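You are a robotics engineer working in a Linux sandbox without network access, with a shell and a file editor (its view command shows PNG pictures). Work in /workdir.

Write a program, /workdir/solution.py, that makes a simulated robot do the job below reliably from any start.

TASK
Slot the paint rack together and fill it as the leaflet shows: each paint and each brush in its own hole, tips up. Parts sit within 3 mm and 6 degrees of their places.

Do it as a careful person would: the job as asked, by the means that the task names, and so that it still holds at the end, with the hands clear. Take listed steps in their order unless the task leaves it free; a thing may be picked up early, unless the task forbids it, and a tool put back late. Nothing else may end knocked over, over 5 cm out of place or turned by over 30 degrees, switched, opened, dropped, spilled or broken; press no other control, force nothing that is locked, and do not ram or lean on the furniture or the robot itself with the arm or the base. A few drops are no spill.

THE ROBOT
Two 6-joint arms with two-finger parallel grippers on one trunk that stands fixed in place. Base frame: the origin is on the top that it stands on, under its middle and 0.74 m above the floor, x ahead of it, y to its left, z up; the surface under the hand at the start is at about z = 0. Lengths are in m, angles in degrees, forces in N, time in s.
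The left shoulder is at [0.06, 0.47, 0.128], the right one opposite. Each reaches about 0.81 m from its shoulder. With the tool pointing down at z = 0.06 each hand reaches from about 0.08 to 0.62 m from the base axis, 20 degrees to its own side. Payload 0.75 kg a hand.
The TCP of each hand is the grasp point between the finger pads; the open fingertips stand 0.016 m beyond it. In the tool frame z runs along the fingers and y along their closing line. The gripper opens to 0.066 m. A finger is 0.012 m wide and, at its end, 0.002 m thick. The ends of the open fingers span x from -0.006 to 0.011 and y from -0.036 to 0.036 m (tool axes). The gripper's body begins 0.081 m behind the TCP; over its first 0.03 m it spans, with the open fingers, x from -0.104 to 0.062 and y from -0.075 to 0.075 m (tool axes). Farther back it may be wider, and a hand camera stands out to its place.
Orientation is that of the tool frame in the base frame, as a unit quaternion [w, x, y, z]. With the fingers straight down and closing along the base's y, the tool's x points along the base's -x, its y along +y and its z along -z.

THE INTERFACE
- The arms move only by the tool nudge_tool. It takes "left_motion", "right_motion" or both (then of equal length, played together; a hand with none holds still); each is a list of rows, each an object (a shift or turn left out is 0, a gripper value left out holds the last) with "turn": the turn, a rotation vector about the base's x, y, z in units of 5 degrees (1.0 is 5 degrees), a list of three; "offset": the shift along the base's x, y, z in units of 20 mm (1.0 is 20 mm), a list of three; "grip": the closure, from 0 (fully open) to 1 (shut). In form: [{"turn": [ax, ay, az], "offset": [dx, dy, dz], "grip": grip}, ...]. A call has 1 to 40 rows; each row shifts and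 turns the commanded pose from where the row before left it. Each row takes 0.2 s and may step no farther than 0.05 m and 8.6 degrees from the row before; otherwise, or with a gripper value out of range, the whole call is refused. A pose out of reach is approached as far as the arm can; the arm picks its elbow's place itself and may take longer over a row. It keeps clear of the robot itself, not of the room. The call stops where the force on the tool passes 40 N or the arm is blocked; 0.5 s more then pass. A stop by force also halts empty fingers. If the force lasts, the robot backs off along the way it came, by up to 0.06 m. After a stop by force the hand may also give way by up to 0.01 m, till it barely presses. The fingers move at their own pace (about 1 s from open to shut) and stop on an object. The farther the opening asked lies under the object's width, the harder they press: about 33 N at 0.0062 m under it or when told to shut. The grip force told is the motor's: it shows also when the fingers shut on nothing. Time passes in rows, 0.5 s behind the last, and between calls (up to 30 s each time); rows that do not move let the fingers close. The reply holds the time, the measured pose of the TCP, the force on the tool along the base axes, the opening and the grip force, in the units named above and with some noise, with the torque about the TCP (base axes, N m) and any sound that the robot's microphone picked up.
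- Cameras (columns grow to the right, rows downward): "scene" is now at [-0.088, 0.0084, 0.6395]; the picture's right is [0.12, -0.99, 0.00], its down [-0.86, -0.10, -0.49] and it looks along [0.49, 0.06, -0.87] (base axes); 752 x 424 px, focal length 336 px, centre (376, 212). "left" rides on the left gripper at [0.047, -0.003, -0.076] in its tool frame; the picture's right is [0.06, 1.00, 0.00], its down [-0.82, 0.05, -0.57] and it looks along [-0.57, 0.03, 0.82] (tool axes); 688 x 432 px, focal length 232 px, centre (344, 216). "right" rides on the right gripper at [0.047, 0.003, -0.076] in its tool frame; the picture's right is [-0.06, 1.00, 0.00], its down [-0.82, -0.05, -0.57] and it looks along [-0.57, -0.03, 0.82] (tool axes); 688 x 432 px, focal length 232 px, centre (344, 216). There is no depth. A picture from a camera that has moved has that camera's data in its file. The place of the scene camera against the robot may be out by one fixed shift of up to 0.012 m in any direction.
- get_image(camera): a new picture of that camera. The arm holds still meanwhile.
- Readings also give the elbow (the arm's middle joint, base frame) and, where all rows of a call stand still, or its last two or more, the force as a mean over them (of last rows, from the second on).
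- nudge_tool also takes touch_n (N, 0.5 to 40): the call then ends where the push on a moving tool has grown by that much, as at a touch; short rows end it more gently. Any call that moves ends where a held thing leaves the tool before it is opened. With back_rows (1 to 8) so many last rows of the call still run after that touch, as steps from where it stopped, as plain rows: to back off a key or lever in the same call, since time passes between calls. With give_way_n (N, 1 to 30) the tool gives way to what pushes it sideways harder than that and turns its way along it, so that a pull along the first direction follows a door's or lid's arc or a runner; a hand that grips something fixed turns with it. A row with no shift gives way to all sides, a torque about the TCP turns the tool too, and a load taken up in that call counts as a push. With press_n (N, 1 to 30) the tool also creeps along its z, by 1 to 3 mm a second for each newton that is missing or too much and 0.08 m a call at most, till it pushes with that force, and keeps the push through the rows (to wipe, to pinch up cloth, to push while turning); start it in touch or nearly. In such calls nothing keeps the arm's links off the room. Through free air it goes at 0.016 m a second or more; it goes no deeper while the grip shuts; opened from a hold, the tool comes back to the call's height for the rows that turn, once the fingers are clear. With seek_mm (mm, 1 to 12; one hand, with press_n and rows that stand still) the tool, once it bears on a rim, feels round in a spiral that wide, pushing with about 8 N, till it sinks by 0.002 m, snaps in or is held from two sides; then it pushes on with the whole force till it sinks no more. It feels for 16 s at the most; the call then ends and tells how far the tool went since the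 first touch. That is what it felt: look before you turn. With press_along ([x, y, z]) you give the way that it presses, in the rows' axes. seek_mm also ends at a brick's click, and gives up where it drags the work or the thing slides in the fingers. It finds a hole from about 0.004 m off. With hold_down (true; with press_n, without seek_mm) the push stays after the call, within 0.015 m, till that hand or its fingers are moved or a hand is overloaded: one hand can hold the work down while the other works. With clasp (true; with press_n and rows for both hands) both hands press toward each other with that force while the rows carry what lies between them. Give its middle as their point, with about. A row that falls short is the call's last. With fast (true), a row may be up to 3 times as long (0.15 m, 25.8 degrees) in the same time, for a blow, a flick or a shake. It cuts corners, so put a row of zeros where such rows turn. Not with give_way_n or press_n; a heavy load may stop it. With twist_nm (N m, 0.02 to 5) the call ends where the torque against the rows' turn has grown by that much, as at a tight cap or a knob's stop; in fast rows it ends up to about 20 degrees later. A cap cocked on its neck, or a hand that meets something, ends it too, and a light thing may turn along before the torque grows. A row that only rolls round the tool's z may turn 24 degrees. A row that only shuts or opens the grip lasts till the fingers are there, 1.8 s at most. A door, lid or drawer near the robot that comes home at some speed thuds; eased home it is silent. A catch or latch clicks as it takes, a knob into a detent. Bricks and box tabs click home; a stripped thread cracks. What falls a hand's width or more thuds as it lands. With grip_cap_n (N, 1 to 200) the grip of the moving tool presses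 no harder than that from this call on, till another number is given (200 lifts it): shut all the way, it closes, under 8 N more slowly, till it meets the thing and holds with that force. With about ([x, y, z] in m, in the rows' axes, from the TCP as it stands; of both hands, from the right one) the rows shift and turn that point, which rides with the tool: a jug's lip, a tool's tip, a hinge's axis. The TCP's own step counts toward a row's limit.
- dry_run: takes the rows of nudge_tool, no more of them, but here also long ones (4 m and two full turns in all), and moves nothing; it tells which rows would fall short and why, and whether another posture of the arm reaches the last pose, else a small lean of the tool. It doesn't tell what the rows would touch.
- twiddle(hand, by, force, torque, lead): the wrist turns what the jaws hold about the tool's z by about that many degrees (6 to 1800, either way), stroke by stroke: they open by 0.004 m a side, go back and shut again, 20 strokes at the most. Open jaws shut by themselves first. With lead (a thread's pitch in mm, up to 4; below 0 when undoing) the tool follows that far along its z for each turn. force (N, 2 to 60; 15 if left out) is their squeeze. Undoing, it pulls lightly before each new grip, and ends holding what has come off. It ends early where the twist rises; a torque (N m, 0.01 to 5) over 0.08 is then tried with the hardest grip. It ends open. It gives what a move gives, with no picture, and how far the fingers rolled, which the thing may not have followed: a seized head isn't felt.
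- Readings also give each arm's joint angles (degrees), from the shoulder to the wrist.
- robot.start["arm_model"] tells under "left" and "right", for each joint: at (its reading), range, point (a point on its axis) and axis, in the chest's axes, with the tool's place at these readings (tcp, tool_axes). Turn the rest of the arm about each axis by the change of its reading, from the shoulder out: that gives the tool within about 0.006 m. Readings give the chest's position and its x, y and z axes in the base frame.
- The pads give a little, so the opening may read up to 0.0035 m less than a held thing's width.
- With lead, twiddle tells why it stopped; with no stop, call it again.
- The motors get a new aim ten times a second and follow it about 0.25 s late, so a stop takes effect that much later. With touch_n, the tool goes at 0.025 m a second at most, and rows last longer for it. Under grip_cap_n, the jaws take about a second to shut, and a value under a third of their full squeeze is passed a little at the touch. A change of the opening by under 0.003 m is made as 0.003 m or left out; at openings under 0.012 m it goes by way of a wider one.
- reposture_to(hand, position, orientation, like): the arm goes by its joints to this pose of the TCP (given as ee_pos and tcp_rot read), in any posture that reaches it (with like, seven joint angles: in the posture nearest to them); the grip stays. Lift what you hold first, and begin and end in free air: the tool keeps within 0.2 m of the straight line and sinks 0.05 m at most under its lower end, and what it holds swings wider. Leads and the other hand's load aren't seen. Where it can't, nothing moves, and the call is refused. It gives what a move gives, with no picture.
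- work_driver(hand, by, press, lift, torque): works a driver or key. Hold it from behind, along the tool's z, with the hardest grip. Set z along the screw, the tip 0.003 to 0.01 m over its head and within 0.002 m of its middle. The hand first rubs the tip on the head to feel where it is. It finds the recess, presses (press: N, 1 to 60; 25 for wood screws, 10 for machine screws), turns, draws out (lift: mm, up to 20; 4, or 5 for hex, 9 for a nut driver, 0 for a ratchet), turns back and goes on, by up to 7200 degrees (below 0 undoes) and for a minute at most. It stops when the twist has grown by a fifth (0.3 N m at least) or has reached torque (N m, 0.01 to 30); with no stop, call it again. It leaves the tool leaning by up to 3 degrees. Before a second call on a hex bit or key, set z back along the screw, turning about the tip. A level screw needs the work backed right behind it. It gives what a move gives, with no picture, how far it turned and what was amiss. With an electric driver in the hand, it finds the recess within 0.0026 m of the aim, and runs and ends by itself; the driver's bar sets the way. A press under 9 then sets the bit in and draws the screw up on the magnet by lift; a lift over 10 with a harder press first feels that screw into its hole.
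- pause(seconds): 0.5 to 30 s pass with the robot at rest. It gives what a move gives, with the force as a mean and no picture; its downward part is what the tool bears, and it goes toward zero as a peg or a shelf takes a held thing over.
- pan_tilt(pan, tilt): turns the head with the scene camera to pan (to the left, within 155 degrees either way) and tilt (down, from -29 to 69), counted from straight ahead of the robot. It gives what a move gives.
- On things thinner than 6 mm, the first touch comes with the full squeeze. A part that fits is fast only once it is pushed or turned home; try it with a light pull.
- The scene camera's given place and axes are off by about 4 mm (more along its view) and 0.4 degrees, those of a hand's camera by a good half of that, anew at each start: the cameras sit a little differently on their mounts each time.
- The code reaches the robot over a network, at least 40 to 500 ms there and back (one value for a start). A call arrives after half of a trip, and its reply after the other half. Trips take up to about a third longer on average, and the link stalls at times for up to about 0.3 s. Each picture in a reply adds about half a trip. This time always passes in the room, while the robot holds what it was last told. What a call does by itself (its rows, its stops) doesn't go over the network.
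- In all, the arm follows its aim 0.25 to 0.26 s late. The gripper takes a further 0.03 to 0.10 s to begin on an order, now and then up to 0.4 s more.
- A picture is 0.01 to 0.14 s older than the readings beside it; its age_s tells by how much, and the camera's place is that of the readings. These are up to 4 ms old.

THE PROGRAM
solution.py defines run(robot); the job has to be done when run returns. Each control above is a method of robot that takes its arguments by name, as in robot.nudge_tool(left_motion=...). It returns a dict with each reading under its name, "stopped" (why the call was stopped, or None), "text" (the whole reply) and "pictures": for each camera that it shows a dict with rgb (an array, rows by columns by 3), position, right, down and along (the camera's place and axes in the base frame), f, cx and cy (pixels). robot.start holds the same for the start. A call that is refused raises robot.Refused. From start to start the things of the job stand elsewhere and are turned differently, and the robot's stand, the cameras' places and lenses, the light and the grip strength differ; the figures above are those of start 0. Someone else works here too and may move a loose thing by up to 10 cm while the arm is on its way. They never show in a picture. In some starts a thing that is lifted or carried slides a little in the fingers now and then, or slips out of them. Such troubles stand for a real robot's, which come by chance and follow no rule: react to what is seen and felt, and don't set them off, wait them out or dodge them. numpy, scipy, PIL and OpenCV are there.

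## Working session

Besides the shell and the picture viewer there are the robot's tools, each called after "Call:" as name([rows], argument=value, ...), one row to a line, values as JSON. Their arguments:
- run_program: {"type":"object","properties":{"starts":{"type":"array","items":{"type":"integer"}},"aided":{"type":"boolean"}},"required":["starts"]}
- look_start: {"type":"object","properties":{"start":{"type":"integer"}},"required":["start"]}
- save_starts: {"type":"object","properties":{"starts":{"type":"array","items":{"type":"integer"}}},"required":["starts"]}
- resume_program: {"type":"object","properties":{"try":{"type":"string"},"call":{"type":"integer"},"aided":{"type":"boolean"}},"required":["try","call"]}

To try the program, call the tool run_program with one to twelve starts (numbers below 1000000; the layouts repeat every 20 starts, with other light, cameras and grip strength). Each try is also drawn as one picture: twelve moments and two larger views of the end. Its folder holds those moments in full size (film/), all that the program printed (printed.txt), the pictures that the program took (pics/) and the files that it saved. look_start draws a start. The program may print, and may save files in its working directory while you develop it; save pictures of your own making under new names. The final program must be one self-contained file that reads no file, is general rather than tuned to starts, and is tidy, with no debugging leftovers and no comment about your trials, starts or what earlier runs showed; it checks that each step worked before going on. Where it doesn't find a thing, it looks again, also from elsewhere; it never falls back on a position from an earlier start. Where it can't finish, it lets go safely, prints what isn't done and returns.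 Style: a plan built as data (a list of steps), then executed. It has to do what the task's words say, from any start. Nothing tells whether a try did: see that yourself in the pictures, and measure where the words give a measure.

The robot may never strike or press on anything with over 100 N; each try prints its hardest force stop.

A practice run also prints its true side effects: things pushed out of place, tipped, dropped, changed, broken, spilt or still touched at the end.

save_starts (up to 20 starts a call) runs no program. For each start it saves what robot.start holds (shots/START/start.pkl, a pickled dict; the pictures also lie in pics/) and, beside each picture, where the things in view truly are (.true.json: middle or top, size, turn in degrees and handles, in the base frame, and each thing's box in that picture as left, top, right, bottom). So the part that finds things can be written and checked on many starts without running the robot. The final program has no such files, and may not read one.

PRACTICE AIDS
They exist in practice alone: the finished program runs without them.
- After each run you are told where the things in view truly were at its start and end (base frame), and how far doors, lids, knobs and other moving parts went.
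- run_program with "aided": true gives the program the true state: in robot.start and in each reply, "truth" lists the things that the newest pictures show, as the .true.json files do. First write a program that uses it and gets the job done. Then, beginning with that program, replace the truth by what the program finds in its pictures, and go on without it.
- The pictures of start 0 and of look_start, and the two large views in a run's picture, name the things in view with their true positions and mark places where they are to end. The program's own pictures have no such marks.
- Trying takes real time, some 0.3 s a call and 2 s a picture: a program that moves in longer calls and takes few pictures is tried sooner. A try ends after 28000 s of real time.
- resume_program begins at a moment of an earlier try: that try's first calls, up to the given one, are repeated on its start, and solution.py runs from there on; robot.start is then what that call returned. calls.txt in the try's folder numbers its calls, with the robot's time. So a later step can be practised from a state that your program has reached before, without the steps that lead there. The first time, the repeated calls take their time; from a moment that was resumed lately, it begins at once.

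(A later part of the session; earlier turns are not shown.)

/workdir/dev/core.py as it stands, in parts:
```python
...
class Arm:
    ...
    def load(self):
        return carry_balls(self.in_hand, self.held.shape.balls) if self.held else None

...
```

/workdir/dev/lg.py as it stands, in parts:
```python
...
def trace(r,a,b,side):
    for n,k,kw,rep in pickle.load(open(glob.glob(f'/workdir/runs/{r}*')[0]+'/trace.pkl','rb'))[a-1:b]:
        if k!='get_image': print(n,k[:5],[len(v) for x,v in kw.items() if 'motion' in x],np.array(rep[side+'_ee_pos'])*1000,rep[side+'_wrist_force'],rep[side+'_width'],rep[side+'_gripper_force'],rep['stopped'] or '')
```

```bash
cd /workdir && cat src/90_work.py src/95_plan.py; cat dev/x_full.py dev/x_drop.py dev/drops.txt dev/findtest.py dev/lg.py; cat seg.sh issues.sh brief.sh
```

```text
# ------------------------------------------------------------------------------------------------
# The work: taking a thing, bringing it to the rack and sliding it in
# ------------------------------------------------------------------------------------------------

LAST_LOOK = 24 * MM
TURNED = 10 * DEG  # a thing that has turned this far in the fingers needs a new route

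# How a thing may have slid in the fingers: down and sideways (mm), and about their closing line (degrees).
SMALL_SLIDES = [(drop, 0, 0) for drop in (0, -6, -3, 3, 6, 10, 15)] + [(2, 0, turn) for turn in (-16, -8, 8, 16)]
LARGE_SLIDES = (list(itertools.product((0, 7), (0,), range(-96, 97, 8)))
                + list(itertools.product((-12, 0, 7, 14, 21), (-21, -14, -7, 0, 7, 14, 21), (0,))))


def seated(thing, seat, leeway):
    """Whether the thing is in its seat, give or take the play of its slots or holes."""
    miss = np.abs(thing.middle - thing.at(seat).middle)
    return miss[2] < leeway and length(miss[:2]) < 6 * MM and apart(thing.pose, seat)[1] < 7 * DEG


class Worker(Planner):
    def __init__(self, robot, plan):
        super().__init__(robot, plan)
        self.taken_from = {}

    # ---- taking and leaving ----

    def approach(self, thing, hold):
        arm, grasp = hold.arm, hold.grasp
        self.travel(arm, arm.joints_for(thing.pose @ grasp.tool @ shift(z=-APPROACH)), grasp.opening)

    def close_on(self, thing, hold):
        arm, grasp, tips = hold.arm, hold.grasp, pose(FINGERTIPS)
        for short in (14 * MM, 0):
            self.line(arm, thing.pose @ grasp.tool @ shift(z=-short), 3 * MM)
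            self.settle(arm, thing.pose @ grasp.tool @ shift(z=-short) @ tips, tips,
                        (2, 2, 4, 2, 2, 2) if short else (0.8, 0.8, 1, 1.5, 1.5, 1.5))
        if apart(arm.tool @ tips, thing.pose @ grasp.tool @ tips)[0] < 4 * MM:
            self.grip(arm, 0)
        if not -3.5 * MM < arm.opening - grasp.width < 2 * MM:
            self.failed_grasps[thing].append(grasp)
            self.leave(arm, grasp.opening)
            raise Setback("the fingers did not close on it")

    def leave(self, arm, opening=None):
        arm.held = None
        self.relax(arm)
        self.grip(arm, opening or arm.opening + OPEN_TO_LEAVE)
        self.line(arm, arm.tool @ shift(z=-APPROACH), 4 * MM)

    def take(self, thing, hold):
        arm = hold.arm
        self.approach(thing, hold)
        views = self.look(arm)
        self.measure(thing, views)
        self.review([each for each in self.resting() if 0 < length(each.middle - thing.middle) < 0.14], views)
        if self.strayed:
            raise Setback("something beside it has been moved")
        self.line(arm, thing.pose @ hold.grasp.tool @ shift(z=-LAST_LOOK), 4 * MM)
        self.measure(thing, self.look(arm))
        self.close_on(thing, hold)
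        arm.held, arm.in_hand, self.taken_from[thing] = thing, inverse(arm.tool) @ thing.pose, thing.pose
        for part in self.trunk:
            if clearance(thing.balls, [part]) < 8 * MM and not self.homes(thing):
                self.line(arm, pose(unit((thing.middle - part.pose[:3, 3]) * (1, 1, 0)) * 6 * MM) @ arm.tool, 3 * MM)
        self.line(arm, shift(z=LIFT) @ arm.tool, 4 * MM)
        views = self.look(arm, None)
        found = self.find_in_hand(arm, views)
        if found.match > GOOD_MATCH and apart(thing.pose, found.pose)[1] > TURNED:
            self.measure_held(arm, views)

    def set_down(self, hold):
        arm, thing = hold.arm, hold.arm.held
        self.travel(arm, arm.joints_for(shift(z=LIFT) @ hold.end @ inverse(arm.in_hand)))
        self.lower(arm, hold.end, (40, 20) if self.homes(thing) else (12,))
        thing.pose = hold.end
        self.failed_grasps[thing].clear()
        self.leave(arm)

    def hand_over(self, thing, giver, taker):
        self.park(taker.arm)
        self.travel(giver.arm, giver.arm.joints_for(giver.end @ inverse(giver.arm.in_hand)))
        self.approach(thing, taker)
        self.measure_held(giver.arm, self.look(*self.arms, None))
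        self.close_on(thing, taker)
        taker.arm.held, taker.arm.in_hand = thing, inverse(taker.arm.tool) @ thing.pose
        self.leave(giver.arm, giver.grasp.opening)

    def get_hold(self, thing, holds):
        """Goes through the holds of a route and returns the last one."""
        if not self.holding(thing):
            self.take(thing, holds[0])
        for giver, taker in zip(holds, holds[1:]):
            if giver.in_the_air:
                self.hand_over(thing, giver, taker)
            else:
                self.set_down(giver)
                self.park(self.other(taker.arm))
                self.take(thing, taker)
        return holds[-1]

    def find_in_hand(self, arm, views):
        thing, tips = arm.held, arm.tool @ pose(FINGERTIPS)
        down = -tips[2, :3]
        for slides in (SMALL_SLIDES, SMALL_SLIDES + LARGE_SLIDES):
            found = fit_widely(thing, views, self.solids([thing]), tips, (1.5, 1, 1.5, 1.5, 2.5, 1.5),
                               [pose((drop * down + aside * np.cross(down, Y)) * MM) @ spin(1, turn * DEG)
                                for drop, aside, turn in slides])
            if found.match > GOOD_MATCH:
                break
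        return found

    def measure_held(self, arm, views):
        """Measures how the thing sits in the fingers, also if it has slid in them."""
        thing, found = arm.held, self.find_in_hand(arm, views)
        if found.match < LEAST_MATCH:
            raise Setback("it can't be made out in the fingers")
        angle = apart(thing.pose, found.pose)[1]
        thing.pose, arm.in_hand = found.pose, inverse(arm.tool) @ found.pose
        if angle > TURNED:
            raise Setback("it has turned in the fingers")

    # ---- sliding in ----

    def watch(self, arm, seat):
        """Brings the other hand's camera to where it sees the thing and the rack, out of the arm's way."""
        helper, thing, tool = self.other(arm), arm.held, seat @ inverse(arm.in_hand)
        solids = self.surroundings(helper, [thing, self.base])
        for joints in arm.joints_for(reaching(tool, 0)[[0, 3]]):
            solids += arm_solids(arm, joints, arm.opening)
        self.go_and_see(helper, [thing, self.base], solids)

    def lower(self, arm, seat, entries):
        """Steers the held thing down through its slots or holes; tells whether it came home."""
        thing = arm.held
        half_length = thing.shape.bounds[1][:2].max()
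        tolerance = np.array([0.5, 0.5, 1.5, 0.9, 0.9, min(0.5 * MM / half_length / DEG, 2)])

        def height():
            return (thing.pose[2, 3] - seat[2, 3]) / MM

        for entry in (*entries, 0):
            if height() > entry + 9:
                self.line(arm, shift(z=(entry + 6) * MM) @ seat @ inverse(arm.in_hand), 3 * MM)
            if entry:
                self.settle(arm, shift(z=(entry + 4) * MM) @ seat, arm.in_hand, tolerance * (1, 1, 2, 1, 1, 1))
            stalls = 0
            while height() > (entry - 5 if entry else 2.5 if stalls > 4 else 1.2 if stalls > 1 else -0.7):
                before = height()
                self.settle(arm, shift(z=(before - 2.5) * MM) @ seat, arm.in_hand, tolerance, tries=1)
                stalls += height() > before - 0.4
                if stalls > 9:
                    return height() < min(entries[-1] - 3, 8)
        return True

    def slide_in(self, arm, step, end):
        thing, place = arm.held, inverse(self.base.pose) @ end

        def over_seat(height):
            return shift(z=height) @ self.base.pose @ place @ inverse(arm.in_hand)

        def measure_both():
            views = self.look(*self.arms)
            self.measure(self.base, views)
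            self.measure_held(arm, views)

        self.travel(arm, arm.joints_for(over_seat(step.rise)))
        self.watch(arm, end)
        measure_both()
        self.line(arm, over_seat(step.rise))
        for _ in range(3):
            self.line(arm, over_seat((step.entries[0] + 10) * MM), 4 * MM)
            measure_both()
            if self.lower(arm, self.base.pose @ place, step.entries):
                measure_both()
                if seated(thing, self.base.pose @ place, 6 * MM):
                    thing.pose = self.base.pose @ place
                    return self.leave(arm)
            self.line(arm, shift(z=max(over_seat(step.rise)[2, 3] - arm.tool[2, 3], 0)) @ arm.tool, 4 * MM)
        raise Setback("it would not slide in")

    def seen_seated(self, thing, place, views):
        """Measures the rack with the thing in its place, then the thing by itself."""
        rack = Thing("rack", BASE, pose=self.base.pose, riders=(*self.base.riders, thing.at(place)))
        found = refine(rack, views, self.solids([self.base, thing]))
        if found.match > LEAST_MATCH:
            self.base.pose = found.pose
        thing.pose = self.base.pose @ place
        leans = np.array((-3, 0, 3) if thing.shape is BRUSH else (0,)) * DEG
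        pivot = thing.pose @ shift(z=40 * MM) if thing.shape is BRUSH else pose(thing.middle)
        found = fit_widely(thing, views, self.solids([thing]), pivot, (1, 1, 1, 1.5, 1.5, 0.7),
                           [shift(z=z * MM) @ spin(0, a) @ spin(1, b) for z in (0, 4, 9) for a in leans for b in leans])
        thing.pose = found.pose
        return found.match > LEAST_MATCH and seated(thing, self.base.pose @ place, 3.5 * MM)

    def check_seated(self, arm, thing):
        place = inverse(self.base.pose) @ thing.pose
        if not self.seen_seated(thing, place, self.look(*self.arms)):
            self.go_and_see(arm, [thing, self.base], self.surroundings(arm, [thing, self.base]))
            if not self.seen_seated(thing, place, self.look(*self.arms, None)):
                raise Setback("it does not sit in its place")
        self.things.remove(thing)
        self.base.riders += (thing.at(inverse(self.base.pose) @ thing.pose if thing.shape is BRUSH else place),)

    # ---- a whole step, and what to do when it fails ----

    def carry_out(self, step):
        things = [thing for thing in self.things if step.takes(thing)]
        things = [thing for thing in things if self.holding(thing)] or things
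        self.take_stock(self.base, self.leaflet, *things)
        if not self.holding(things[0]):
            self.empty_hands()
            for thing in self.shut_in():
                self.move_aside(thing)
        routes = [(self.route(thing, self.base.pose @ step.seats, step.rise), thing) for thing in things]
        holds, thing = min(routes, key=lambda route: len(route[0]) if route[0] else np.inf)
        if not holds:
            self.empty_hands()
            hindrance = self.in_the_way(thing, step)
            if hindrance:
                self.move_aside(hindrance)
            raise Setback(f"the {hindrance.name} was in the way" if hindrance else "no arm can bring it to its place")
        last = self.get_hold(thing, holds)
        self.slide_in(last.arm, step, last.end)
        self.check_seated(last.arm, thing)
        self.steps_left.remove(step)

    def put_down(self, thing, places):
        """Brings the thing to one of the places, if there is a route to any; tells whether there is."""
        holds = self.route(thing, places, LIFT)
        if holds:
            self.set_down(self.get_hold(thing, holds))
            self.take_stock()
        return bool(holds)

    def move_aside(self, thing):
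        return thing.shape in STANDS_ALONE and self.put_down(thing, self.free_places(thing))

    def put_back(self, thing):
        """Puts a held thing on the bare mat or, if it can't stand there, where it was taken from."""
        if not (self.move_aside(thing) or self.put_down(thing, self.taken_from[thing] @ same_looking_turns(thing.shape))):
            raise Setback("there is no place to put it down")

    def empty_hands(self):
        for arm in self.arms:
            if arm.held:
                self.put_back(arm.held)
        for arm in self.arms:
            self.park(arm)

    def recover(self):
        """Brings both hands up into free air after a setback."""
        self.take_readings(self.robot.pause(seconds=1))
        for arm in sorted(self.arms, key=lambda arm: arm.held is not None):
            if self.gaps(arm, arm.joints, arm.opening, self.surroundings(arm), arm.load) < 8 * MM:
                if arm.held:
                    self.line(arm, shift(z=LIFT) @ arm.tool, 4 * MM)
                else:
                    self.leave(arm)
            higher = arm.joints_for(straight(arm.tool, shift(z=max(0.22 - arm.tool[2, 3], 0)) @ arm.tool, 8 * MM))
            free = self.gaps(arm, higher, arm.opening, self.surroundings(arm)) > 8 * MM
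            if free[0]:
                self.follow(arm, higher[np.logical_and.accumulate(free)])
            if not arm.aim_known:
                self.anchor(arm)

    def attempt(self, name, action, *arguments):
        """Tells whether the action went through; if not, the hands are freed for the next one."""
        try:
            action(*arguments)
            return True
        except Setback as setback:
            print(f"{name}: {setback}")
        for _ in range(3):
            with suppress(Setback):
                self.recover()
                break
        return False


# ------------------------------------------------------------------------------------------------
# The leaflet, step by step
# ------------------------------------------------------------------------------------------------

PLAN = [
    Step("riser", RISER, "wood", (0, 18, 12), (10,)),
    Step("right side panel", SIDE_PANEL, "wood", (86, 0, 3), (9,)),
    Step("left side panel", SIDE_PANEL, "wood", (-86, 0, 3), (9,)),
    Step("back panel", BACK_PANEL, "wood", (0, 47, 12), (62, 32)),
    Step("lower plate", LOWER_PLATE, "wood", (0, -31, 42), (10,)),
    Step("upper plate", UPPER_PLATE, "wood", (0, 18, 74), (10,)),
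    Step("black paint", BOTTLE, "black", (-60, 18, 42), (38,)),
    Step("grey paint", BOTTLE, "grey", (-20, 18, 42), (38,)),
    Step("white paint", BOTTLE, "white", (20, 18, 42), (38,)),
    Step("yellow paint", BOTTLE, "yellow", (60, 18, 42), (38,)),
    Step("brown paint", BOTTLE, "brown", (-20, -31, 12), (36,)),
    Step("green paint", BOTTLE, "green", (20, -31, 12), (36,)),
    Step("orange brush", BRUSH, "orange", (-60, -31, 3), (45, 9)),
    Step("teal brush", BRUSH, "teal", (60, -31, 3), (45, 9)),
]
ATTEMPTS = 7
FRESH_GRASP_AFTER = 4


def execute(worker, step):
    """Tries a step until it is done or has failed too often; tells which."""
    for count in range(1, ATTEMPTS + 1):
        if worker.attempt(step.name, worker.carry_out, step):
            return True
        if count == FRESH_GRASP_AFTER:
            worker.attempt(step.name, worker.empty_hands)
    return False


def run(robot):
    worker = Worker(robot, PLAN)
    done = (any(worker.attempt("looking round", worker.first_survey) for _ in range(ATTEMPTS))
            and all(execute(worker, step) for step in PLAN))
    any(worker.attempt("clearing the hands", worker.empty_hands) for _ in range(ATTEMPTS))
    if done:
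        worker.attempt("last look", worker.check_rack)
    else:
        print("Not done:", ", ".join(step.name for step in worker.steps_left))
import pickle,time,traceback
np.set_printoptions(suppress=True,linewidth=200,legacy='1.25',precision=1)
def show(T): return np.round(np.r_[T[:3,3]*1000,Rotation.from_matrix(T[:3,:3]).as_euler('xyz')/DEG],1)
class Spy:
    def __init__(s,r): s.r=r; s.start=r.start; s.Refused=r.Refused; s.truth={}; s.note(r.start); s.last=None; s.n=0; s.t=0; s.trace=[]
    def note(s,rep):
        for t in rep.get('truth') or []: s.truth[(t['name'],tuple(t['centre']) if 'side' in t['name'] else 0)]=t
    def __getattr__(s,k):
        def f(**kw):
            s.n+=1; rep=getattr(s.r,k)(**kw); s.note(rep); s.last=rep; s.t=rep.get('time',s.t)
            s.trace.append((s.n,k,kw,{a:b for a,b in rep.items() if a!='pictures'}))
            x=[l for l in rep['text'].split('\n') if not l.startswith(('left_','right_','chest','head','time','left joints','right joints','stops so far'))]
            if x and k!='get_image': print('  !!',s.n,x,rep['left_width'],rep['right_width'])
            return rep
        return f
LOG=[]; W=[]
_fit=fit
def fit(t,views,others,pivot,spread):
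    f=_fit(t,views,others,pivot,spread)
    if not W[0].quiet>1: print('   . fit' if W[0].quiet else '  fit',t.name,[v.id for v in views],difference(t.pose,f.pose)/UNITS,round(f.match,2),int(f.edges))
    return f
_fw=fit_widely
def fit_widely(t,views,*a):
    q=W[0].quiet; W[0].quiet=2; f=_fw(t,views,*a); W[0].quiet=q; k='side' if 'side' in t.name else t.name.split()[0]
    c=[x['centre'] for v in views for x in LOG[v.id]['truth'] or [] if k in x['name']]; e=min([carry(f.pose,np.mean(t.shape.bounds,0))-x for x in c],key=length,default=np.zeros(3))/MM
    if q<2: print('  fitw',t.name,[v.id for v in views],difference(t.pose,f.pose)/UNITS,round(f.match,2),int(f.edges),'err',e)
    return f
_Worker=Worker
class Worker(_Worker):
    seat=None; quiet=0
    def __init__(s,r,*a): W.append(s); _Worker.__init__(s,Spy(r),*a)
    def view_from(s,a):
        v=_Worker.view_from(s,a); v.id=len(LOG); v.cam=a.side if a else 'scene'
        LOG.append(dict({k:x for k,x in v.__dict__.items() if k not in('colours','layers')},things=[(t.name,t.pose) for t in s.solids()],truth=s.robot.last.get('truth'),call=s.robot.n,tools=[x.tool for x in s.arms])); return v
    def lower(s,a,seat,*e):
        n=s.robot.n; s.seat=seat
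        try: r=_Worker.lower(s,a,seat,*e)
        finally: s.seat=None
        print(' lower',r,n,s.robot.n-n,show(inverse(seat)@a.held.pose),'tips',carry(inverse(a.in_hand),FINGERTIPS)/MM,a.opening); return r
    def send(s,a,*k,**kw):
        r=_Worker.send(s,a,*k,**kw)
        if s.seat is not None: print('   .',s.robot.n,show(inverse(s.seat)@a.held.pose),s.robot.last[a.side+'_wrist_force'])
        return r
    def get_hold(s,t,H):
        print(' route',s.robot.n,'>'.join(f"{'_' if not h.in_the_air and h is not H[-1] else ''}{h.arm.side[0]}{np.round(carry(h.grasp.tool,FINGERTIPS)/MM).astype(int).tolist()}w{h.grasp.width*1000:.0f}l{np.arccos(-h.grasp.tool[2,2].clip(-1,1))/DEG:.0f}".replace(' ','') for h in H)); return _Worker.get_hold(s,t,H)
    def close_on(s,t,h):
        n=s.robot.n
        try: _Worker.close_on(s,t,h)
        finally: print('  closed',n,s.robot.n-n,show(inverse(t.pose@h.grasp.tool)@h.arm.tool),h.arm.opening)
    def review(s,T,V):
        s.quiet=1
        try: _Worker.review(s,T,V)
        finally: s.quiet=0
        if s.strayed: print('GONE',[t.name for t in s.strayed],V[0].id,V[-1].id)
    def put_down(s,t,P):
        print('PUT DOWN',t.name,s.robot.n); return _Worker.put_down(s,t,P)
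    def identify(s,V):
        M=s.missing()+list(s.strayed); pickle.dump(([LOG[v.id] for v in V],list(s.robot.truth.values())),open(f'survey{s.robot.n}.pkl','wb')); s.quiet=2; t0=time.process_time(); _Worker.identify(s,V)
        print('FOUND',s.robot.n,round(time.process_time()-t0),'; '.join(t.name+(' NONE' if t.pose is None else f" {show(t.pose) if len(M)<5 else ''}{refine(t,V,s.solids([t])).match:.2f}") for t in M)); s.quiet=0
    def check_rack(s):
        s.quiet=1; _Worker.check_rack(s)
    def carry_out(s,p):
        print('STEP',p.name,s.robot.n,round(s.robot.t),round(time.time()-T0)); return _Worker.carry_out(s,p)
_run=run; T0=time.time()
def run(robot):
    try: _run(robot)
    except Exception: print(traceback.format_exc())
    print('END',W[0].robot.n,round(time.time()-T0),round(time.process_time()))
    pickle.dump(LOG,open('log.pkl','wb')); pickle.dump(W[0].robot.trace,open('trace.pkl','wb')); print('\n'*3000)
# practice only: lets chosen things fall out of the fingers once, in a chosen phase
import os
START=int(os.getcwd().split('start')[-1])
exec(open('/workdir/dev/drops.txt').read())
TODO=dict(DROPS.get(START,{}))
_W2=Worker
class Worker(_W2):
    def drop(s,phase):
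        for a in s.arms:
            k=s.steps_left[0].name.split()[0] if s.steps_left else ''
            if a.held and TODO.get(k)==phase:
                del TODO[k]; print('DROP',k,phase,s.robot.n,show(a.held.pose)); m=a.side+'_motion'
                s.robot.nudge_tool(**{m:[dict(grip=max(0,1-(a.opening+.022)/.066)),{},{}]}); s.take_readings(s.robot.nudge_tool(**{m:[dict(grip=1)]}))
    def look(s,*a):
        if len(a)==2 and a[1] is None: s.drop('lift')
        if len(a)==2 and a[1] is not None: s.drop('over')
        return _W2.look(s,*a)
    def follow(s,a,P,opening=None):
        k=s.steps_left[0].name.split()[0] if s.steps_left else ''
        if a.held and TODO.get(k)=='way' and sys._getframe(1).f_code.co_name=='travel':
            i=len(P)//2; _W2.follow(s,a,P[:i],opening); s.drop('way'); P=P[i:]
        _W2.follow(s,a,P,opening)
    def identify(s,V):
        M=s.missing()+list(s.strayed); _W2.identify(s,V)
        if len(M)<5:
            for t in M:
                k='side' if 'side' in t.name else t.name.split()[0]; c={tuple(x['centre']):(x['yaw'],x['tilt']) for v in V for x in LOG[v.id]['truth'] or [] if k in x['name']}
                print('  TRUE',k,c)
import sys
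_ex=execute
def execute(w,step):
    global ATTEMPTS
    if not TODO and STOP_EARLY: return False
    ATTEMPTS=4
    if not _ex(w,step):
        print('GAVE UP',step.name)
        if step.shape.profile is None: return False
        w.attempt('x',w.empty_hands); w.steps_left.remove(step); w.things=[t for t in w.things if t.pose is not None]
    return True
STOP_EARLY=True
R=lambda ph:{k:ph for k in 'black grey white yellow brown green orange teal'.split()}
DROPS={40:dict(riser='lift',right='lift',left='way',back='lift'),41:dict(riser='way',right='way',left='lift',back='way'),43:dict(riser='over',right='over',back='over'),
44:dict(back='way'),42:{**R('lift'),'lower':'way','upper':'way'},46:R('way'),49:R('over'),51:dict(left='over',lower='over',upper='over')}
import sys; sys.path.insert(0,'/workdir')
from dev.lg import *
import glob,types
def lookout():
    r=types.SimpleNamespace(start=pickle.load(open('/workdir/shots/7/start.pkl','rb')))
    return Worker(r,PLAN)
def sv(r):
    a=glob.glob('/workdir/runs/'+r+'*')[0]
    d=sorted(glob.glob(a+'/survey*.pkl'),key=lambda x:(len(x),x))[0]
    L,T=pickle.load(open(d,'rb')); return [load(l) for l in files(L,a)],T
def one(a):
    V,T=sv(a); s=lookout(); t0=time.time(); s.find_bounds(V); s.identify(V); out=[]
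    for t in s.things:
        k='side' if 'side' in t.name else 'stand' if 'stand' in t.name else t.name.split()[0]; c=[x['centre'] for x in T if k in x['name']]
        if t.pose is None: out.append(f'{k} NONE'); continue
        e=min([length(carry(t.pose,np.mean(t.shape.bounds,0))-x) for x in c],default=-.001)*1000; m=refine(t,V,s.solids([t])).match
        if e>10 or m<.74 or k=='leaflet': out.append(f"{k} {m:.2f}"+(f' ERR{e:.0f}' if e>10 else ''))
    pickle.dump(([t.pose for t in s.things],s.bare_mat,[w.shape.boxes[0] for w in s.walls]),open(f'/workdir/v/world{int(a.split("start")[1])%20}.pkl','wb'))
    return f"{a} {time.time()-t0:.0f}s "+'; '.join(out)
if __name__=='__main__':
    from multiprocessing import Pool
    with Pool(2) as p: print(*p.map(one,[d[14:] for x in sys.argv[1:] for d in sorted(glob.glob(f'/workdir/runs/{x}*'))],1),sep='\n')
import sys; sys.path.insert(0,'/workdir')
from dev.vt import *
import glob,types
np.set_printoptions(precision=1)
SH={p.name:(p.shape,p.colour) for p in PLAN}; SH.update({'base':(BASE,'wood'),'holder':(HOLDER,'wood'),'leaflet':(LEAFLET,'white'),'brush stand':(BRUSH_STAND,'wood')})
def files(L,d):
    F={c:sorted(glob.glob(f'{d}/pics/*{c}.png'),key=lambda x:(len(x),x))[1:] for c in('left','right','scene')}
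    for l in L:
        if F[l['cam']]: l['file']=F[l['cam']].pop(0)
    return L
def log(r): d=glob.glob(f'/workdir/runs/{r}*')[0]; return files(pickle.load(open(d+'/log.pkl','rb')),d)
def things(l): return {n:Thing(n,*SH[n],p) for n,p in l['things']}
def truth(l,k): return [t for t in l['truth'] or [] if k in t['name']]
def pic(l,name,sc=4,over=True,T=None):
    D=things(l); t=D.pop(name); v=load(l)
    if T is not None: t=t.at(T)
    a=draw(v,[t],list(D.values()),sc=sc,mask=False,crop=False) if over else cv2.resize(v.rgb[:,:,::-1],None,fx=sc,fy=sc,interpolation=cv2.INTER_CUBIC)
    lo,hi=t.shape.bounds; P=(v.pixels(carry(t.pose,np.array(list(itertools.product(*zip(lo,hi))))))+.5)*sc
    lo=np.clip(P.min(0)-20,0,v.size*sc-40).astype(int); hi=np.clip(P.max(0)+20,40,v.size*sc).astype(int); return a[lo[1]:hi[1],lo[0]:hi[0]]
def strip(ims,f='v/a.jpg',H=520,W=300):
    ims=[a if a.shape[0]>a.shape[1] else np.rot90(a) for a in ims]; ims=[cv2.resize(a,None,fx=min(1,H/a.shape[0],W/a.shape[1]),fy=min(1,H/a.shape[0],W/a.shape[1]),interpolation=3) for a in ims]
    h=max(i.shape[0] for i in ims); im=np.hstack([np.pad(i,((0,h-i.shape[0]),(0,2),(0,0))) for i in ims]); cv2.imwrite('/workdir/'+f,(255*(im/255)**.75).astype('u1'))
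def trace(r,a,b,side):
    for n,k,kw,rep in pickle.load(open(glob.glob(f'/workdir/runs/{r}*')[0]+'/trace.pkl','rb'))[a-1:b]:
        if k!='get_image': print(n,k[:5],[len(v) for x,v in kw.items() if 'motion' in x],np.array(rep[side+'_ee_pos'])*1000,rep[side+'_wrist_force'],rep[side+'_width'],rep[side+'_gripper_force'],rep['stopped'] or '')
#!/bin/bash
awk "/^STEP/{p=0} /^STEP $2/{p=1} p" /workdir/runs/$1*/printed.txt | grep -v -e '^$' -e '^   \.' | cut -c1-130 | head -${3:-14}
#!/bin/bash
# only the unusual lines of a batch
for d in $(ls -d /workdir/runs/${1}*); do echo "== $(basename $d)"; grep -v -e '^$' -e '^   \.' -e '^  fit' -e '^  closed' -e '^STEP' -e 'lower True' -e '^ route [0-9]* [^>]*$' $d/printed.txt | sed -E 's/^FOUND 5[0-9] ([0-9]+) .*/&/' | awk '/^FOUND (4|5)[0-9] / && !/NONE/ {next} {print}' | cut -c1-${2:-170} | uniq -c | sed 's/^ *1 //'; done
#!/bin/bash
for d in $(ls -d /workdir/runs/${1}*); do echo "== $(basename $d)"; grep -v -e '^$' -e '^   \.' -e '^  fit' -e '^  closed' $d/printed.txt | cut -c1-${2:-200}; done
```

```bash
cd /workdir && export OMP_NUM_THREADS=1 && python3 build.py x_full >/dev/null; time python3 dev/findtest.py 024; cat dev/vt.py build.py
```

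```text
024_start40 21s leaflet 0.99
024_start41 39s leaflet 0.99; side NONE; side NONE; grey 0.72
024_start42 20s leaflet 0.99; side 0.71; side 0.69
024_start43 16s leaflet 1.00; side 0.74
024_start44 19s leaflet 1.00; side 0.73; side 0.72; grey 0.73
024_start46 29s leaflet NONE; side 0.70
024_start49 16s leaflet 0.95; side 0.73; side 0.72; grey 0.73
024_start51 17s leaflet 0.99; side 0.72; side 0.71
from dev.rect import *
import time
def mkview(l):
    balls=np.vstack([carry_balls(l['tool'][h],hand_balls(l['open'][h])) for h in l['tool']])
    v=View(l['pic'],cam(l),balls); v.rgb=l['pic']['rgb']; return v
def draw(v,things,others=[],sc=2,crop=True,mask=True):
    im=cv2.resize(v.rgb[:,:,::-1],None,fx=sc,fy=sc,interpolation=cv2.INTER_CUBIC); A=[]
    if mask:
        m=cv2.resize(np.isfinite(v.robot_distance).astype(np.uint8),None,fx=sc*COARSE,fy=sc*COARSE,interpolation=0)
        cv2.drawContours(im,cv2.findContours(m,cv2.RETR_LIST,1)[0],-1,(255,0,255),1)
    for t in things:
        p,a,k=edges_of(t,v.eye); ok=v.shows(p)&~hidden(p,v.eye,things+others)
        for q,kk in zip((v.pixels(p[ok])+.5)*sc-.5,k[ok]):
            A.append(q); u,w=np.round(q).astype(int); im[w,u]=[(0,0,255),(0,255,0),(255,0,255),(0,255,255),(0,255,255),(0,0,255)][kk]
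            if sc>=2: cv2.circle(im,(u,w),1,[(0,0,255),(0,255,0),(255,0,255),(0,255,255),(0,255,255),(0,0,255)][kk],-1)
    if crop and A:
        lo=np.maximum(np.min(A,0)-25,0).astype(int); hi=(np.max(A,0)+25).astype(int); im=im[lo[1]:hi[1],lo[0]:hi[0]]
    return im
def show(T): return np.round(np.r_[T[:3,3]*1000,Rotation.from_matrix(T[:3,:3]).as_euler('xyz')/DEG],2)
def residuals(thing,views):
    # mean outward miss (mm) per straight edge of the light faces
    out={}
    for v,t in zip(views,thing):
        p,a,k=edges_of(t,v.eye); ok=v.shows(p)&~hidden(p,v.eye,[t])&(k>0); p,a,k=p[ok],a[ok],k[ok]
        n=(a@v.camera[:3,:3])[:,:2]; sc=v.focus/((p-v.eye)@v.camera[:3,2])/length(n)
        s,pl=steps_across(v,v.pixels(p),unit(n),k,5); j=(s/(1+.02*pl**2)).argmax(1); m=pl[np.arange(len(p)),j]; g=s.max(1)>.3
        loc=carry(inverse(t.pose),p); R=t.shape.rims; ii=cdist(loc,R[:,0]).argmin(1); o=np.cross(R[ii,1],R[ii,2])
        m=m/sc/((o@t.pose[:3,:3].T)*a).sum(1)
        for q,oo,mm in zip(loc[g],o[g],m[g]):
            ax=np.abs(oo).argmax()
            if abs(oo[ax])>.9999: out.setdefault(('xyz'[ax],round(q[ax]*1000,1)),[]).append((q[ax]+mm*oo[ax])*1000)
            else: out.setdefault(('round',round(q[0]*50)*20 if abs(abs(q[0])-.06)<.005 else 0),[]).append(mm*1000)
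    print('; '.join(f"{k[0]}{k[1]}:{np.median(x):.2f}({len(x)})" for k,x in sorted(out.items())))
def load(d):
    v=View.__new__(View); v.__dict__.update(d); v.__dict__.pop('labels',0); v.rgb=d['rgb'] if 'rgb' in d else cv2.imread(d['file'])[:,:,::-1].copy(); v.colours=cv2.GaussianBlur(v.rgb.astype(np.float32),(0,0),.6); v.layers={}
    if v.robot_distance.shape[0]<60: v.robot_distance=v.robot_distance.repeat(2,0).repeat(2,1)
    return v
import glob,sys
s=''.join(open(f).read() for f in sorted(glob.glob('/workdir/src/*.py')))
open('/workdir/dev/core.py','w').write(s)
for x in sys.argv[1:]: s+='\n\n'+open(f'/workdir/dev/{x}.py').read()
open('/workdir/solution.py','w').write(s.rstrip('\n')+'\n')
print(len(s.splitlines()),'lines')
real	1m35.056s
user	2m57.373s
sys	0m1.420s
```

```bash
cd /workdir && ./seg.sh 024_start40 riser 40
```

```text
STEP riser 55 102 121
 route 59 r[0,0,16]w40l0
  fit riser [21] [ 0.3  0.2 -0.1 -0.  -0.  -0. ] 0.96 135
  fit riser [22] [-0.2 -0.2 -0.1  0.  -0.  -0.1] 0.96 133
  closed 66 5 [-0.5 -0.1  0.2 -0.2  0.1 -0.2] 0.0398
  !! 72 ['stopped in row 12 (right hand): the held thing left the tool; the commanded pose is now the measured one'] 0.066 0.0
riser: the riser slipped out of the fingers
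STEP riser 76 159 148
FOUND 121 1 riser [  20.5 -145.5   -0.2    0.2   -0.    60.6]0.99
  TRUE riser {(0.021, -0.143, 0.015): (61.0, 0)}
 route 121 r[0,0,16]w40l0
  fit riser [37] [-0.1 -0.  -0.1 -0.  -0.   0. ] 0.96 135
  fit riser [38] [-0.1 -0.3 -0.2 -0.  -0.   0.1] 0.96 131
  closed 128 4 [-0.8 -0.3  0.5 -0.1  0.  -0.3] 0.0398
  !! 133 ['stopped in row 14 (right hand): the held thing left the tool; the commanded pose is now the measured one'] 0.066 0.0
riser: the riser slipped out of the fingers
STEP riser 137 301 230
GONE ['grey paint'] 39 41
GONE ['grey paint'] 39 53
FOUND 185 6 riser [  82.1 -179.4   30.  -179.9    0.1   63.1]0.99; grey paint [ 119.8  -82.1   12.2 -178.4   90.  -160.5]0.77
  TRUE riser {}
  TRUE grey {}
 route 185 r[35,0,14]w40l180>l[0,0,16]w40l0
  fit riser [54] [-0.3 -0.  -0.1  0.  -0.   0. ] 0.97 184
  fit riser [55] [ 0.1 -0.1 -0.1 -0.   0.   0. ] 0.97 184
  closed 192 5 [-0.4  0.7 -0.2  0.3  0.1 -0.3] 0.0398
DROP riser lift 198 [  81.  -179.9   84.4 -180.    -0.2   63. ]
riser: the riser slipped out of the fingers
STEP riser 203 452 321
FOUND 250 2 riser [  79.5 -178.6   30.  -179.9    0.1   60.6]0.98
  TRUE riser {(0.08, -0.176, 0.015): (61.0, 180)}
 route 250 r[-35,0,14]w40l180>l[0,0,16]w40l0
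  fit riser [71] [ 0.   0.4 -0.   0.  -0.  -0.1] 0.97 184
  fit riser [72] [ 0.1 -0.1 -0.   0.  -0.  -0.1] 0.96 184
  closed 256 4 [ 0.4 -0.2  1.1 -0.1  0.4 -0.3] 0.0398
  fitw riser [73, 74] [ 0.1  0.   0.1 -0.1 -0.4  0.2] 0.95 259 err [-0.6 -2.4 -0.4]
  fitw riser [75, 76, 77] [-0.  -0.2 -0.1  0.   0.  -0.4] 0.95 340 err [-0.8 -2.8 -0.1]
  closed 271 3 [-0.5 -0.2  0.8 -0.2 -0.   0.1] 0.0398
  fit base [78, 79] [ 0.  -0.2 -0.2  0.   0.   0. ] 0.98 317
  fitw riser [78, 79] [ 0.2 -0.6 -0.2  0.2  0.2  0. ] 0.73 276 err [-0.3 -3.2 -0.1]
```

```bash
cd /workdir && python3 - <<'E'
from dev.lg import *
trace('024_start40',69,74,'right'); print(); trace('024_start40',130,137,'right')
T=pickle.load(open(glob.glob('/workdir/runs/024_start40*')[0]+'/trace.pkl','rb'))
for n in (72,133): print(T[n-1][3]['text'][:700]); print(T[n-1][2]['right_motion'][:3])
E
ls runs/024_start40 runs/024_start40/film; grep -l "slipped out" runs/0{17,18,19,20,21,22,23}*/printed.txt
```

```text
69 nudge [1] [  32.7 -154.    26.2] [-1.0, 5.1, 0.4] 0.0541 0.0 
70 nudge [1] [  30.8 -154.7   26.1] [1.2, -5.9, -3.1] 0.0541 0.0 
71 nudge [1] [  30.9 -154.5   26.3] [-0.2, -3.8, 0.5] 0.0398 30.9 
72 nudge [14] [  29.7 -153.1   71.7] [0.2, 1.9, 1.6] 0.0 24.4 stopped in row 12 (right hand): the held thing left the tool; the commanded pose is now the measured one
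73 pause [] [  29.7 -153.2   71.6] [-0.6, 1.5, 2.0] 0.0 23.9 
74 nudge [1] [  29.7 -153.2   71.6] [0.4, 1.6, 1.6] 0.0 23.7 

130 nudge [5] [  31.5 -151.7   26.9] [-0.4, 2.0, 5.1] 0.0541 0.1 
131 nudge [1] [  29.7 -153.7   25.9] [-0.1, 5.9, 1.1] 0.0541 0.1 
132 nudge [1] [  29.6 -154.1   25.8] [0.2, -0.3, 0.1] 0.0398 30.7 
133 nudge [14] [  29.9 -153.3   80.7] [0.5, 2.5, 2.5] 0.0 19.9 stopped in row 14 (right hand): the held thing left the tool; the commanded pose is now the measured one
134 pause [] [  29.9 -153.3   80.6] [0.2, 1.4, 1.9] 0.0 19.7 
135 nudge [1] [  29.9 -153.4   80.5] [0.1, 0.7, 2.2] 0.0 20.5 
136 nudge [18] [  28.1 -150.3  220.9] [-0.8, 0.2, -5.7] 0.0 19.9 
137 repos [] [  28.4 -150.2  221.3] [-0.7, -0.8, -2.1] 0.0 20.1 
time: 150.4
left_ee_pos: [0.3615, 0.3897, 0.3148]
left_tcp_rot: [0.044, -0.001, 0.999, -0.012]
left_wrist_force: [0.6, 0.6, -0.1]
left_ft_torque: [-0.02, 0.0, 0.03]
left_width: 0.066
left_gripper_force: 0.1
left_joint angles: [14.9, -10.3, 0.0, 84.9, 0.0, 100.2, 14.9]
left_elbow: [0.065, 0.4691, 0.4341]
right_ee_pos: [0.0297, -0.1531, 0.0717]
right_tcp_rot: [0.031, 0.83, 0.557, 0.011]
right_wrist_force: [0.2, 1.9, 1.6]
right_ft_torque: [-0.34, 0.04, -0.05]
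right_width: 0.0
right_gripper_force: 24.4
right_joint angles: [97.2, 2.0, 0.0, 119.0, -3.2, 61.6, -149.0]
right_elbow: [0.0511, -0.4009, 0.4259]
right joints allow a turn about the tool's z of: [320.0, -20.0]
chest position: [-0.0001, -0.
[{'offset': [-0.02355435, 0.1100924, 0.43283389999999994], 'turn': [0.10951741041501836, 0.014097706763285225, 0.0008683175385207626]}, {'offset': [-0.01141445, -0.0057812, 0.19747995], 'turn': [-0.0005424764404298634, 0.0029139487544763408, 0.004868376548602994]}, {'offset': [-0.0056602, -0.0049352, 0.19770395], 'turn': [0.00025045131140758543, -0.0036590116121085607, 0.0095791324077655]}]
time: 293.2
left_ee_pos: [0.363, 0.39, 0.3137]
left_tcp_rot: [0.043, 0.001, 0.999, -0.01]
left_wrist_force: [0.2, -1.0, 0.9]
left_ft_torque: [0.0, 0.1, -0.03]
left_width: 0.066
left_gripper_force: 0.0
left_joint angles: [14.9, -10.0, 0.0, 84.8, -0.2, 100.2, 14.7]
left_elbow: [0.066, 0.4681, 0.4339]
right_ee_pos: [0.0299, -0.1533, 0.0807]
right_tcp_rot: [0.027, 0.847, 0.531, 0.011]
right_wrist_force: [0.5, 2.5, 2.5]
right_ft_torque: [-0.37, 0.05, -0.06]
right_width: 0.0
right_gripper_force: 19.9
right_joint angles: [97.0, 0.9, 0.0, 118.5, -2.8, 62.9, -145.9]
right_elbow: [0.0521, -0.406, 0.4271]
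right joints allow a turn about the tool's z of: [320.0, -30.0]
chest position: [-0.0001, -0.0, 0.
[{'offset': [-0.0223737, 0.2969557, 0.5322103499999999], 'turn': [0.22486127448534568, 0.024942342512312077, -0.01864991374137913]}, {'offset': [1.5399999999999998e-05, -0.004510849999999999, 0.19757669999999997], 'turn': [0.00023793791316192828, -0.0005959677801832771, -0.006943274448733855]}, {'offset': [9.6e-06, -0.0045263, 0.19755755], 'turn': [0.00024013807109523065, -0.0005862504159778584, -0.0069547221454805686]}]
runs/024_start40:
calls.txt
film
film.png
log.pkl
pics
printed.txt
solution.py
survey121.pkl
survey185.pkl
survey250.pkl
survey390.pkl
survey538.pkl
survey55.pkl
survey589.pkl
survey636.pkl
trace.pkl

runs/024_start40/film:
00_0s.png
01_50s.png
02_100s.png
03_167s.png
04_274s.png
05_425s.png
06_628s.png
07_725s.png
08_865s.png
09_986s.png
10_1139s.png
11_1352s.png
runs/019_start24/printed.txt
runs/023_start22/printed.txt
runs/023_start37/printed.txt
```

```bash
cd /workdir && python3 - <<'E'
from dev.lg import *
L=log('024_start40')
for i in (20,21,22,37,38,39,40,41): print(i,L[i]['cam'],L[i]['call'],L[i]['file'][-16:],[(t['name'],t['centre'],t['yaw'],t['tilt']) for t in L[i]['truth'] or [] if 'riser' in t['name'] or 'grey' in t['name']])
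ims=[cv2.imread(L[i]['file']) for i in (20,37,41)]
ims=[cv2.resize(a,(600,350)) for a in ims]
cv2.imwrite('v/a.jpg',np.vstack([np.hstack(ims[:2]),np.hstack([ims[2],cv2.resize(cv2.imread('runs/024_start40/film/04_274s.png'),(600,350))])]))
E
grep -B6 -A3 "slipped out" runs/019_start24/printed.txt runs/023_start22/printed.txt runs/023_start37/printed.txt | grep -v '   \.' | cut -c1-170
```

```text
20 scene 59 cs/076_scene.png [('riser block', [0.022, -0.143, 0.015], 64.0, 0), ('grey paint dropper', [0.115, -0.094, 0.04], -83.0, 0)]
21 right 63 cs/081_right.png [('riser block', [0.022, -0.143, 0.015], 64.0, 0), ('grey paint dropper', [0.115, -0.094, 0.04], -83.0, 0)]
22 right 66 cs/085_right.png [('riser block', [0.022, -0.143, 0.015], 64.0, 0), ('grey paint dropper', [0.115, -0.094, 0.04], -83.0, 0)]
37 right 125 cs/154_right.png [('riser block', [0.021, -0.143, 0.015], 61.0, 0), ('grey paint dropper', [0.115, -0.094, 0.04], -83.0, 0)]
38 right 128 cs/157_right.png [('riser block', [0.021, -0.143, 0.015], 61.0, 0), ('grey paint dropper', [0.115, -0.094, 0.04], -83.0, 0)]
39 left 142 ics/173_left.png []
40 right 143 cs/174_right.png []
41 scene 144 cs/175_scene.png []
runs/019_start24/printed.txt-FOUND 371 3 upper plate [ 448.9 -126.    -0.1   -1.    -0.1   85.6]0.97
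runs/019_start24/printed.txt- route 371 r[0,0,3]w14l8
runs/019_start24/printed.txt-  fit upper plate [88] [-0.   0.2  0.  -0.   1.3 -0. ] 0.98 277
runs/019_start24/printed.txt-  closed 375 4 [ 0.1  0.3  0.2  0.   0.3 -0.1] 0.0135
runs/019_start24/printed.txt-  !! 381 ['stopped in row 8 (right hand): the held thing left the tool; the commanded pose is now the measured one'] 0.066 0.0
runs/019_start24/printed.txt:upper plate: the upper plate slipped out of the fingers
runs/019_start24/printed.txt-STEP upper plate 383 653 406
--
runs/023_start22/printed.txt- lower False 551 17 [-1.7  0.   8.4 -0.1  0.3  0.2] tips [2.7 2.6 6.2] 0.0122
runs/023_start22/printed.txt-  !! 570 ['stopped in row 8 (right hand): the held thing left the tool; the commanded pose is now the measured one'] 0.066 0.0
runs/023_start22/printed.txt:lower plate: the lower plate slipped out of the fingers
runs/023_start22/printed.txt-STEP lower plate 574 899 1216
--
runs/023_start37/printed.txt- route 363 _r[0,0,3]w44l20>l[0,0,3]w14l0
runs/023_start37/printed.txt-  fit upper plate [96] [-0.1 -0.3 -0.1 -0.2  1.3 -0.1] 0.99 311
runs/023_start37/printed.txt-  fit upper plate [97] [-0.  -0.   0.1  0.1  0.2 -0. ] 0.99 301
runs/023_start37/printed.txt-  closed 369 9 [ 0.5 -0.5 -0.9 -0.2  0.  -0.8] 0.0432
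runs/023_start37/printed.txt:upper plate: the upper plate slipped out of the fingers
runs/023_start37/printed.txt-  !! 382 ['stopped in row 1 (right hand): the held thing left the tool; the commanded pose is now the measured one'] 0.0661 0.0
runs/023_start37/printed.txt-STEP upper plate 386 621 811
```

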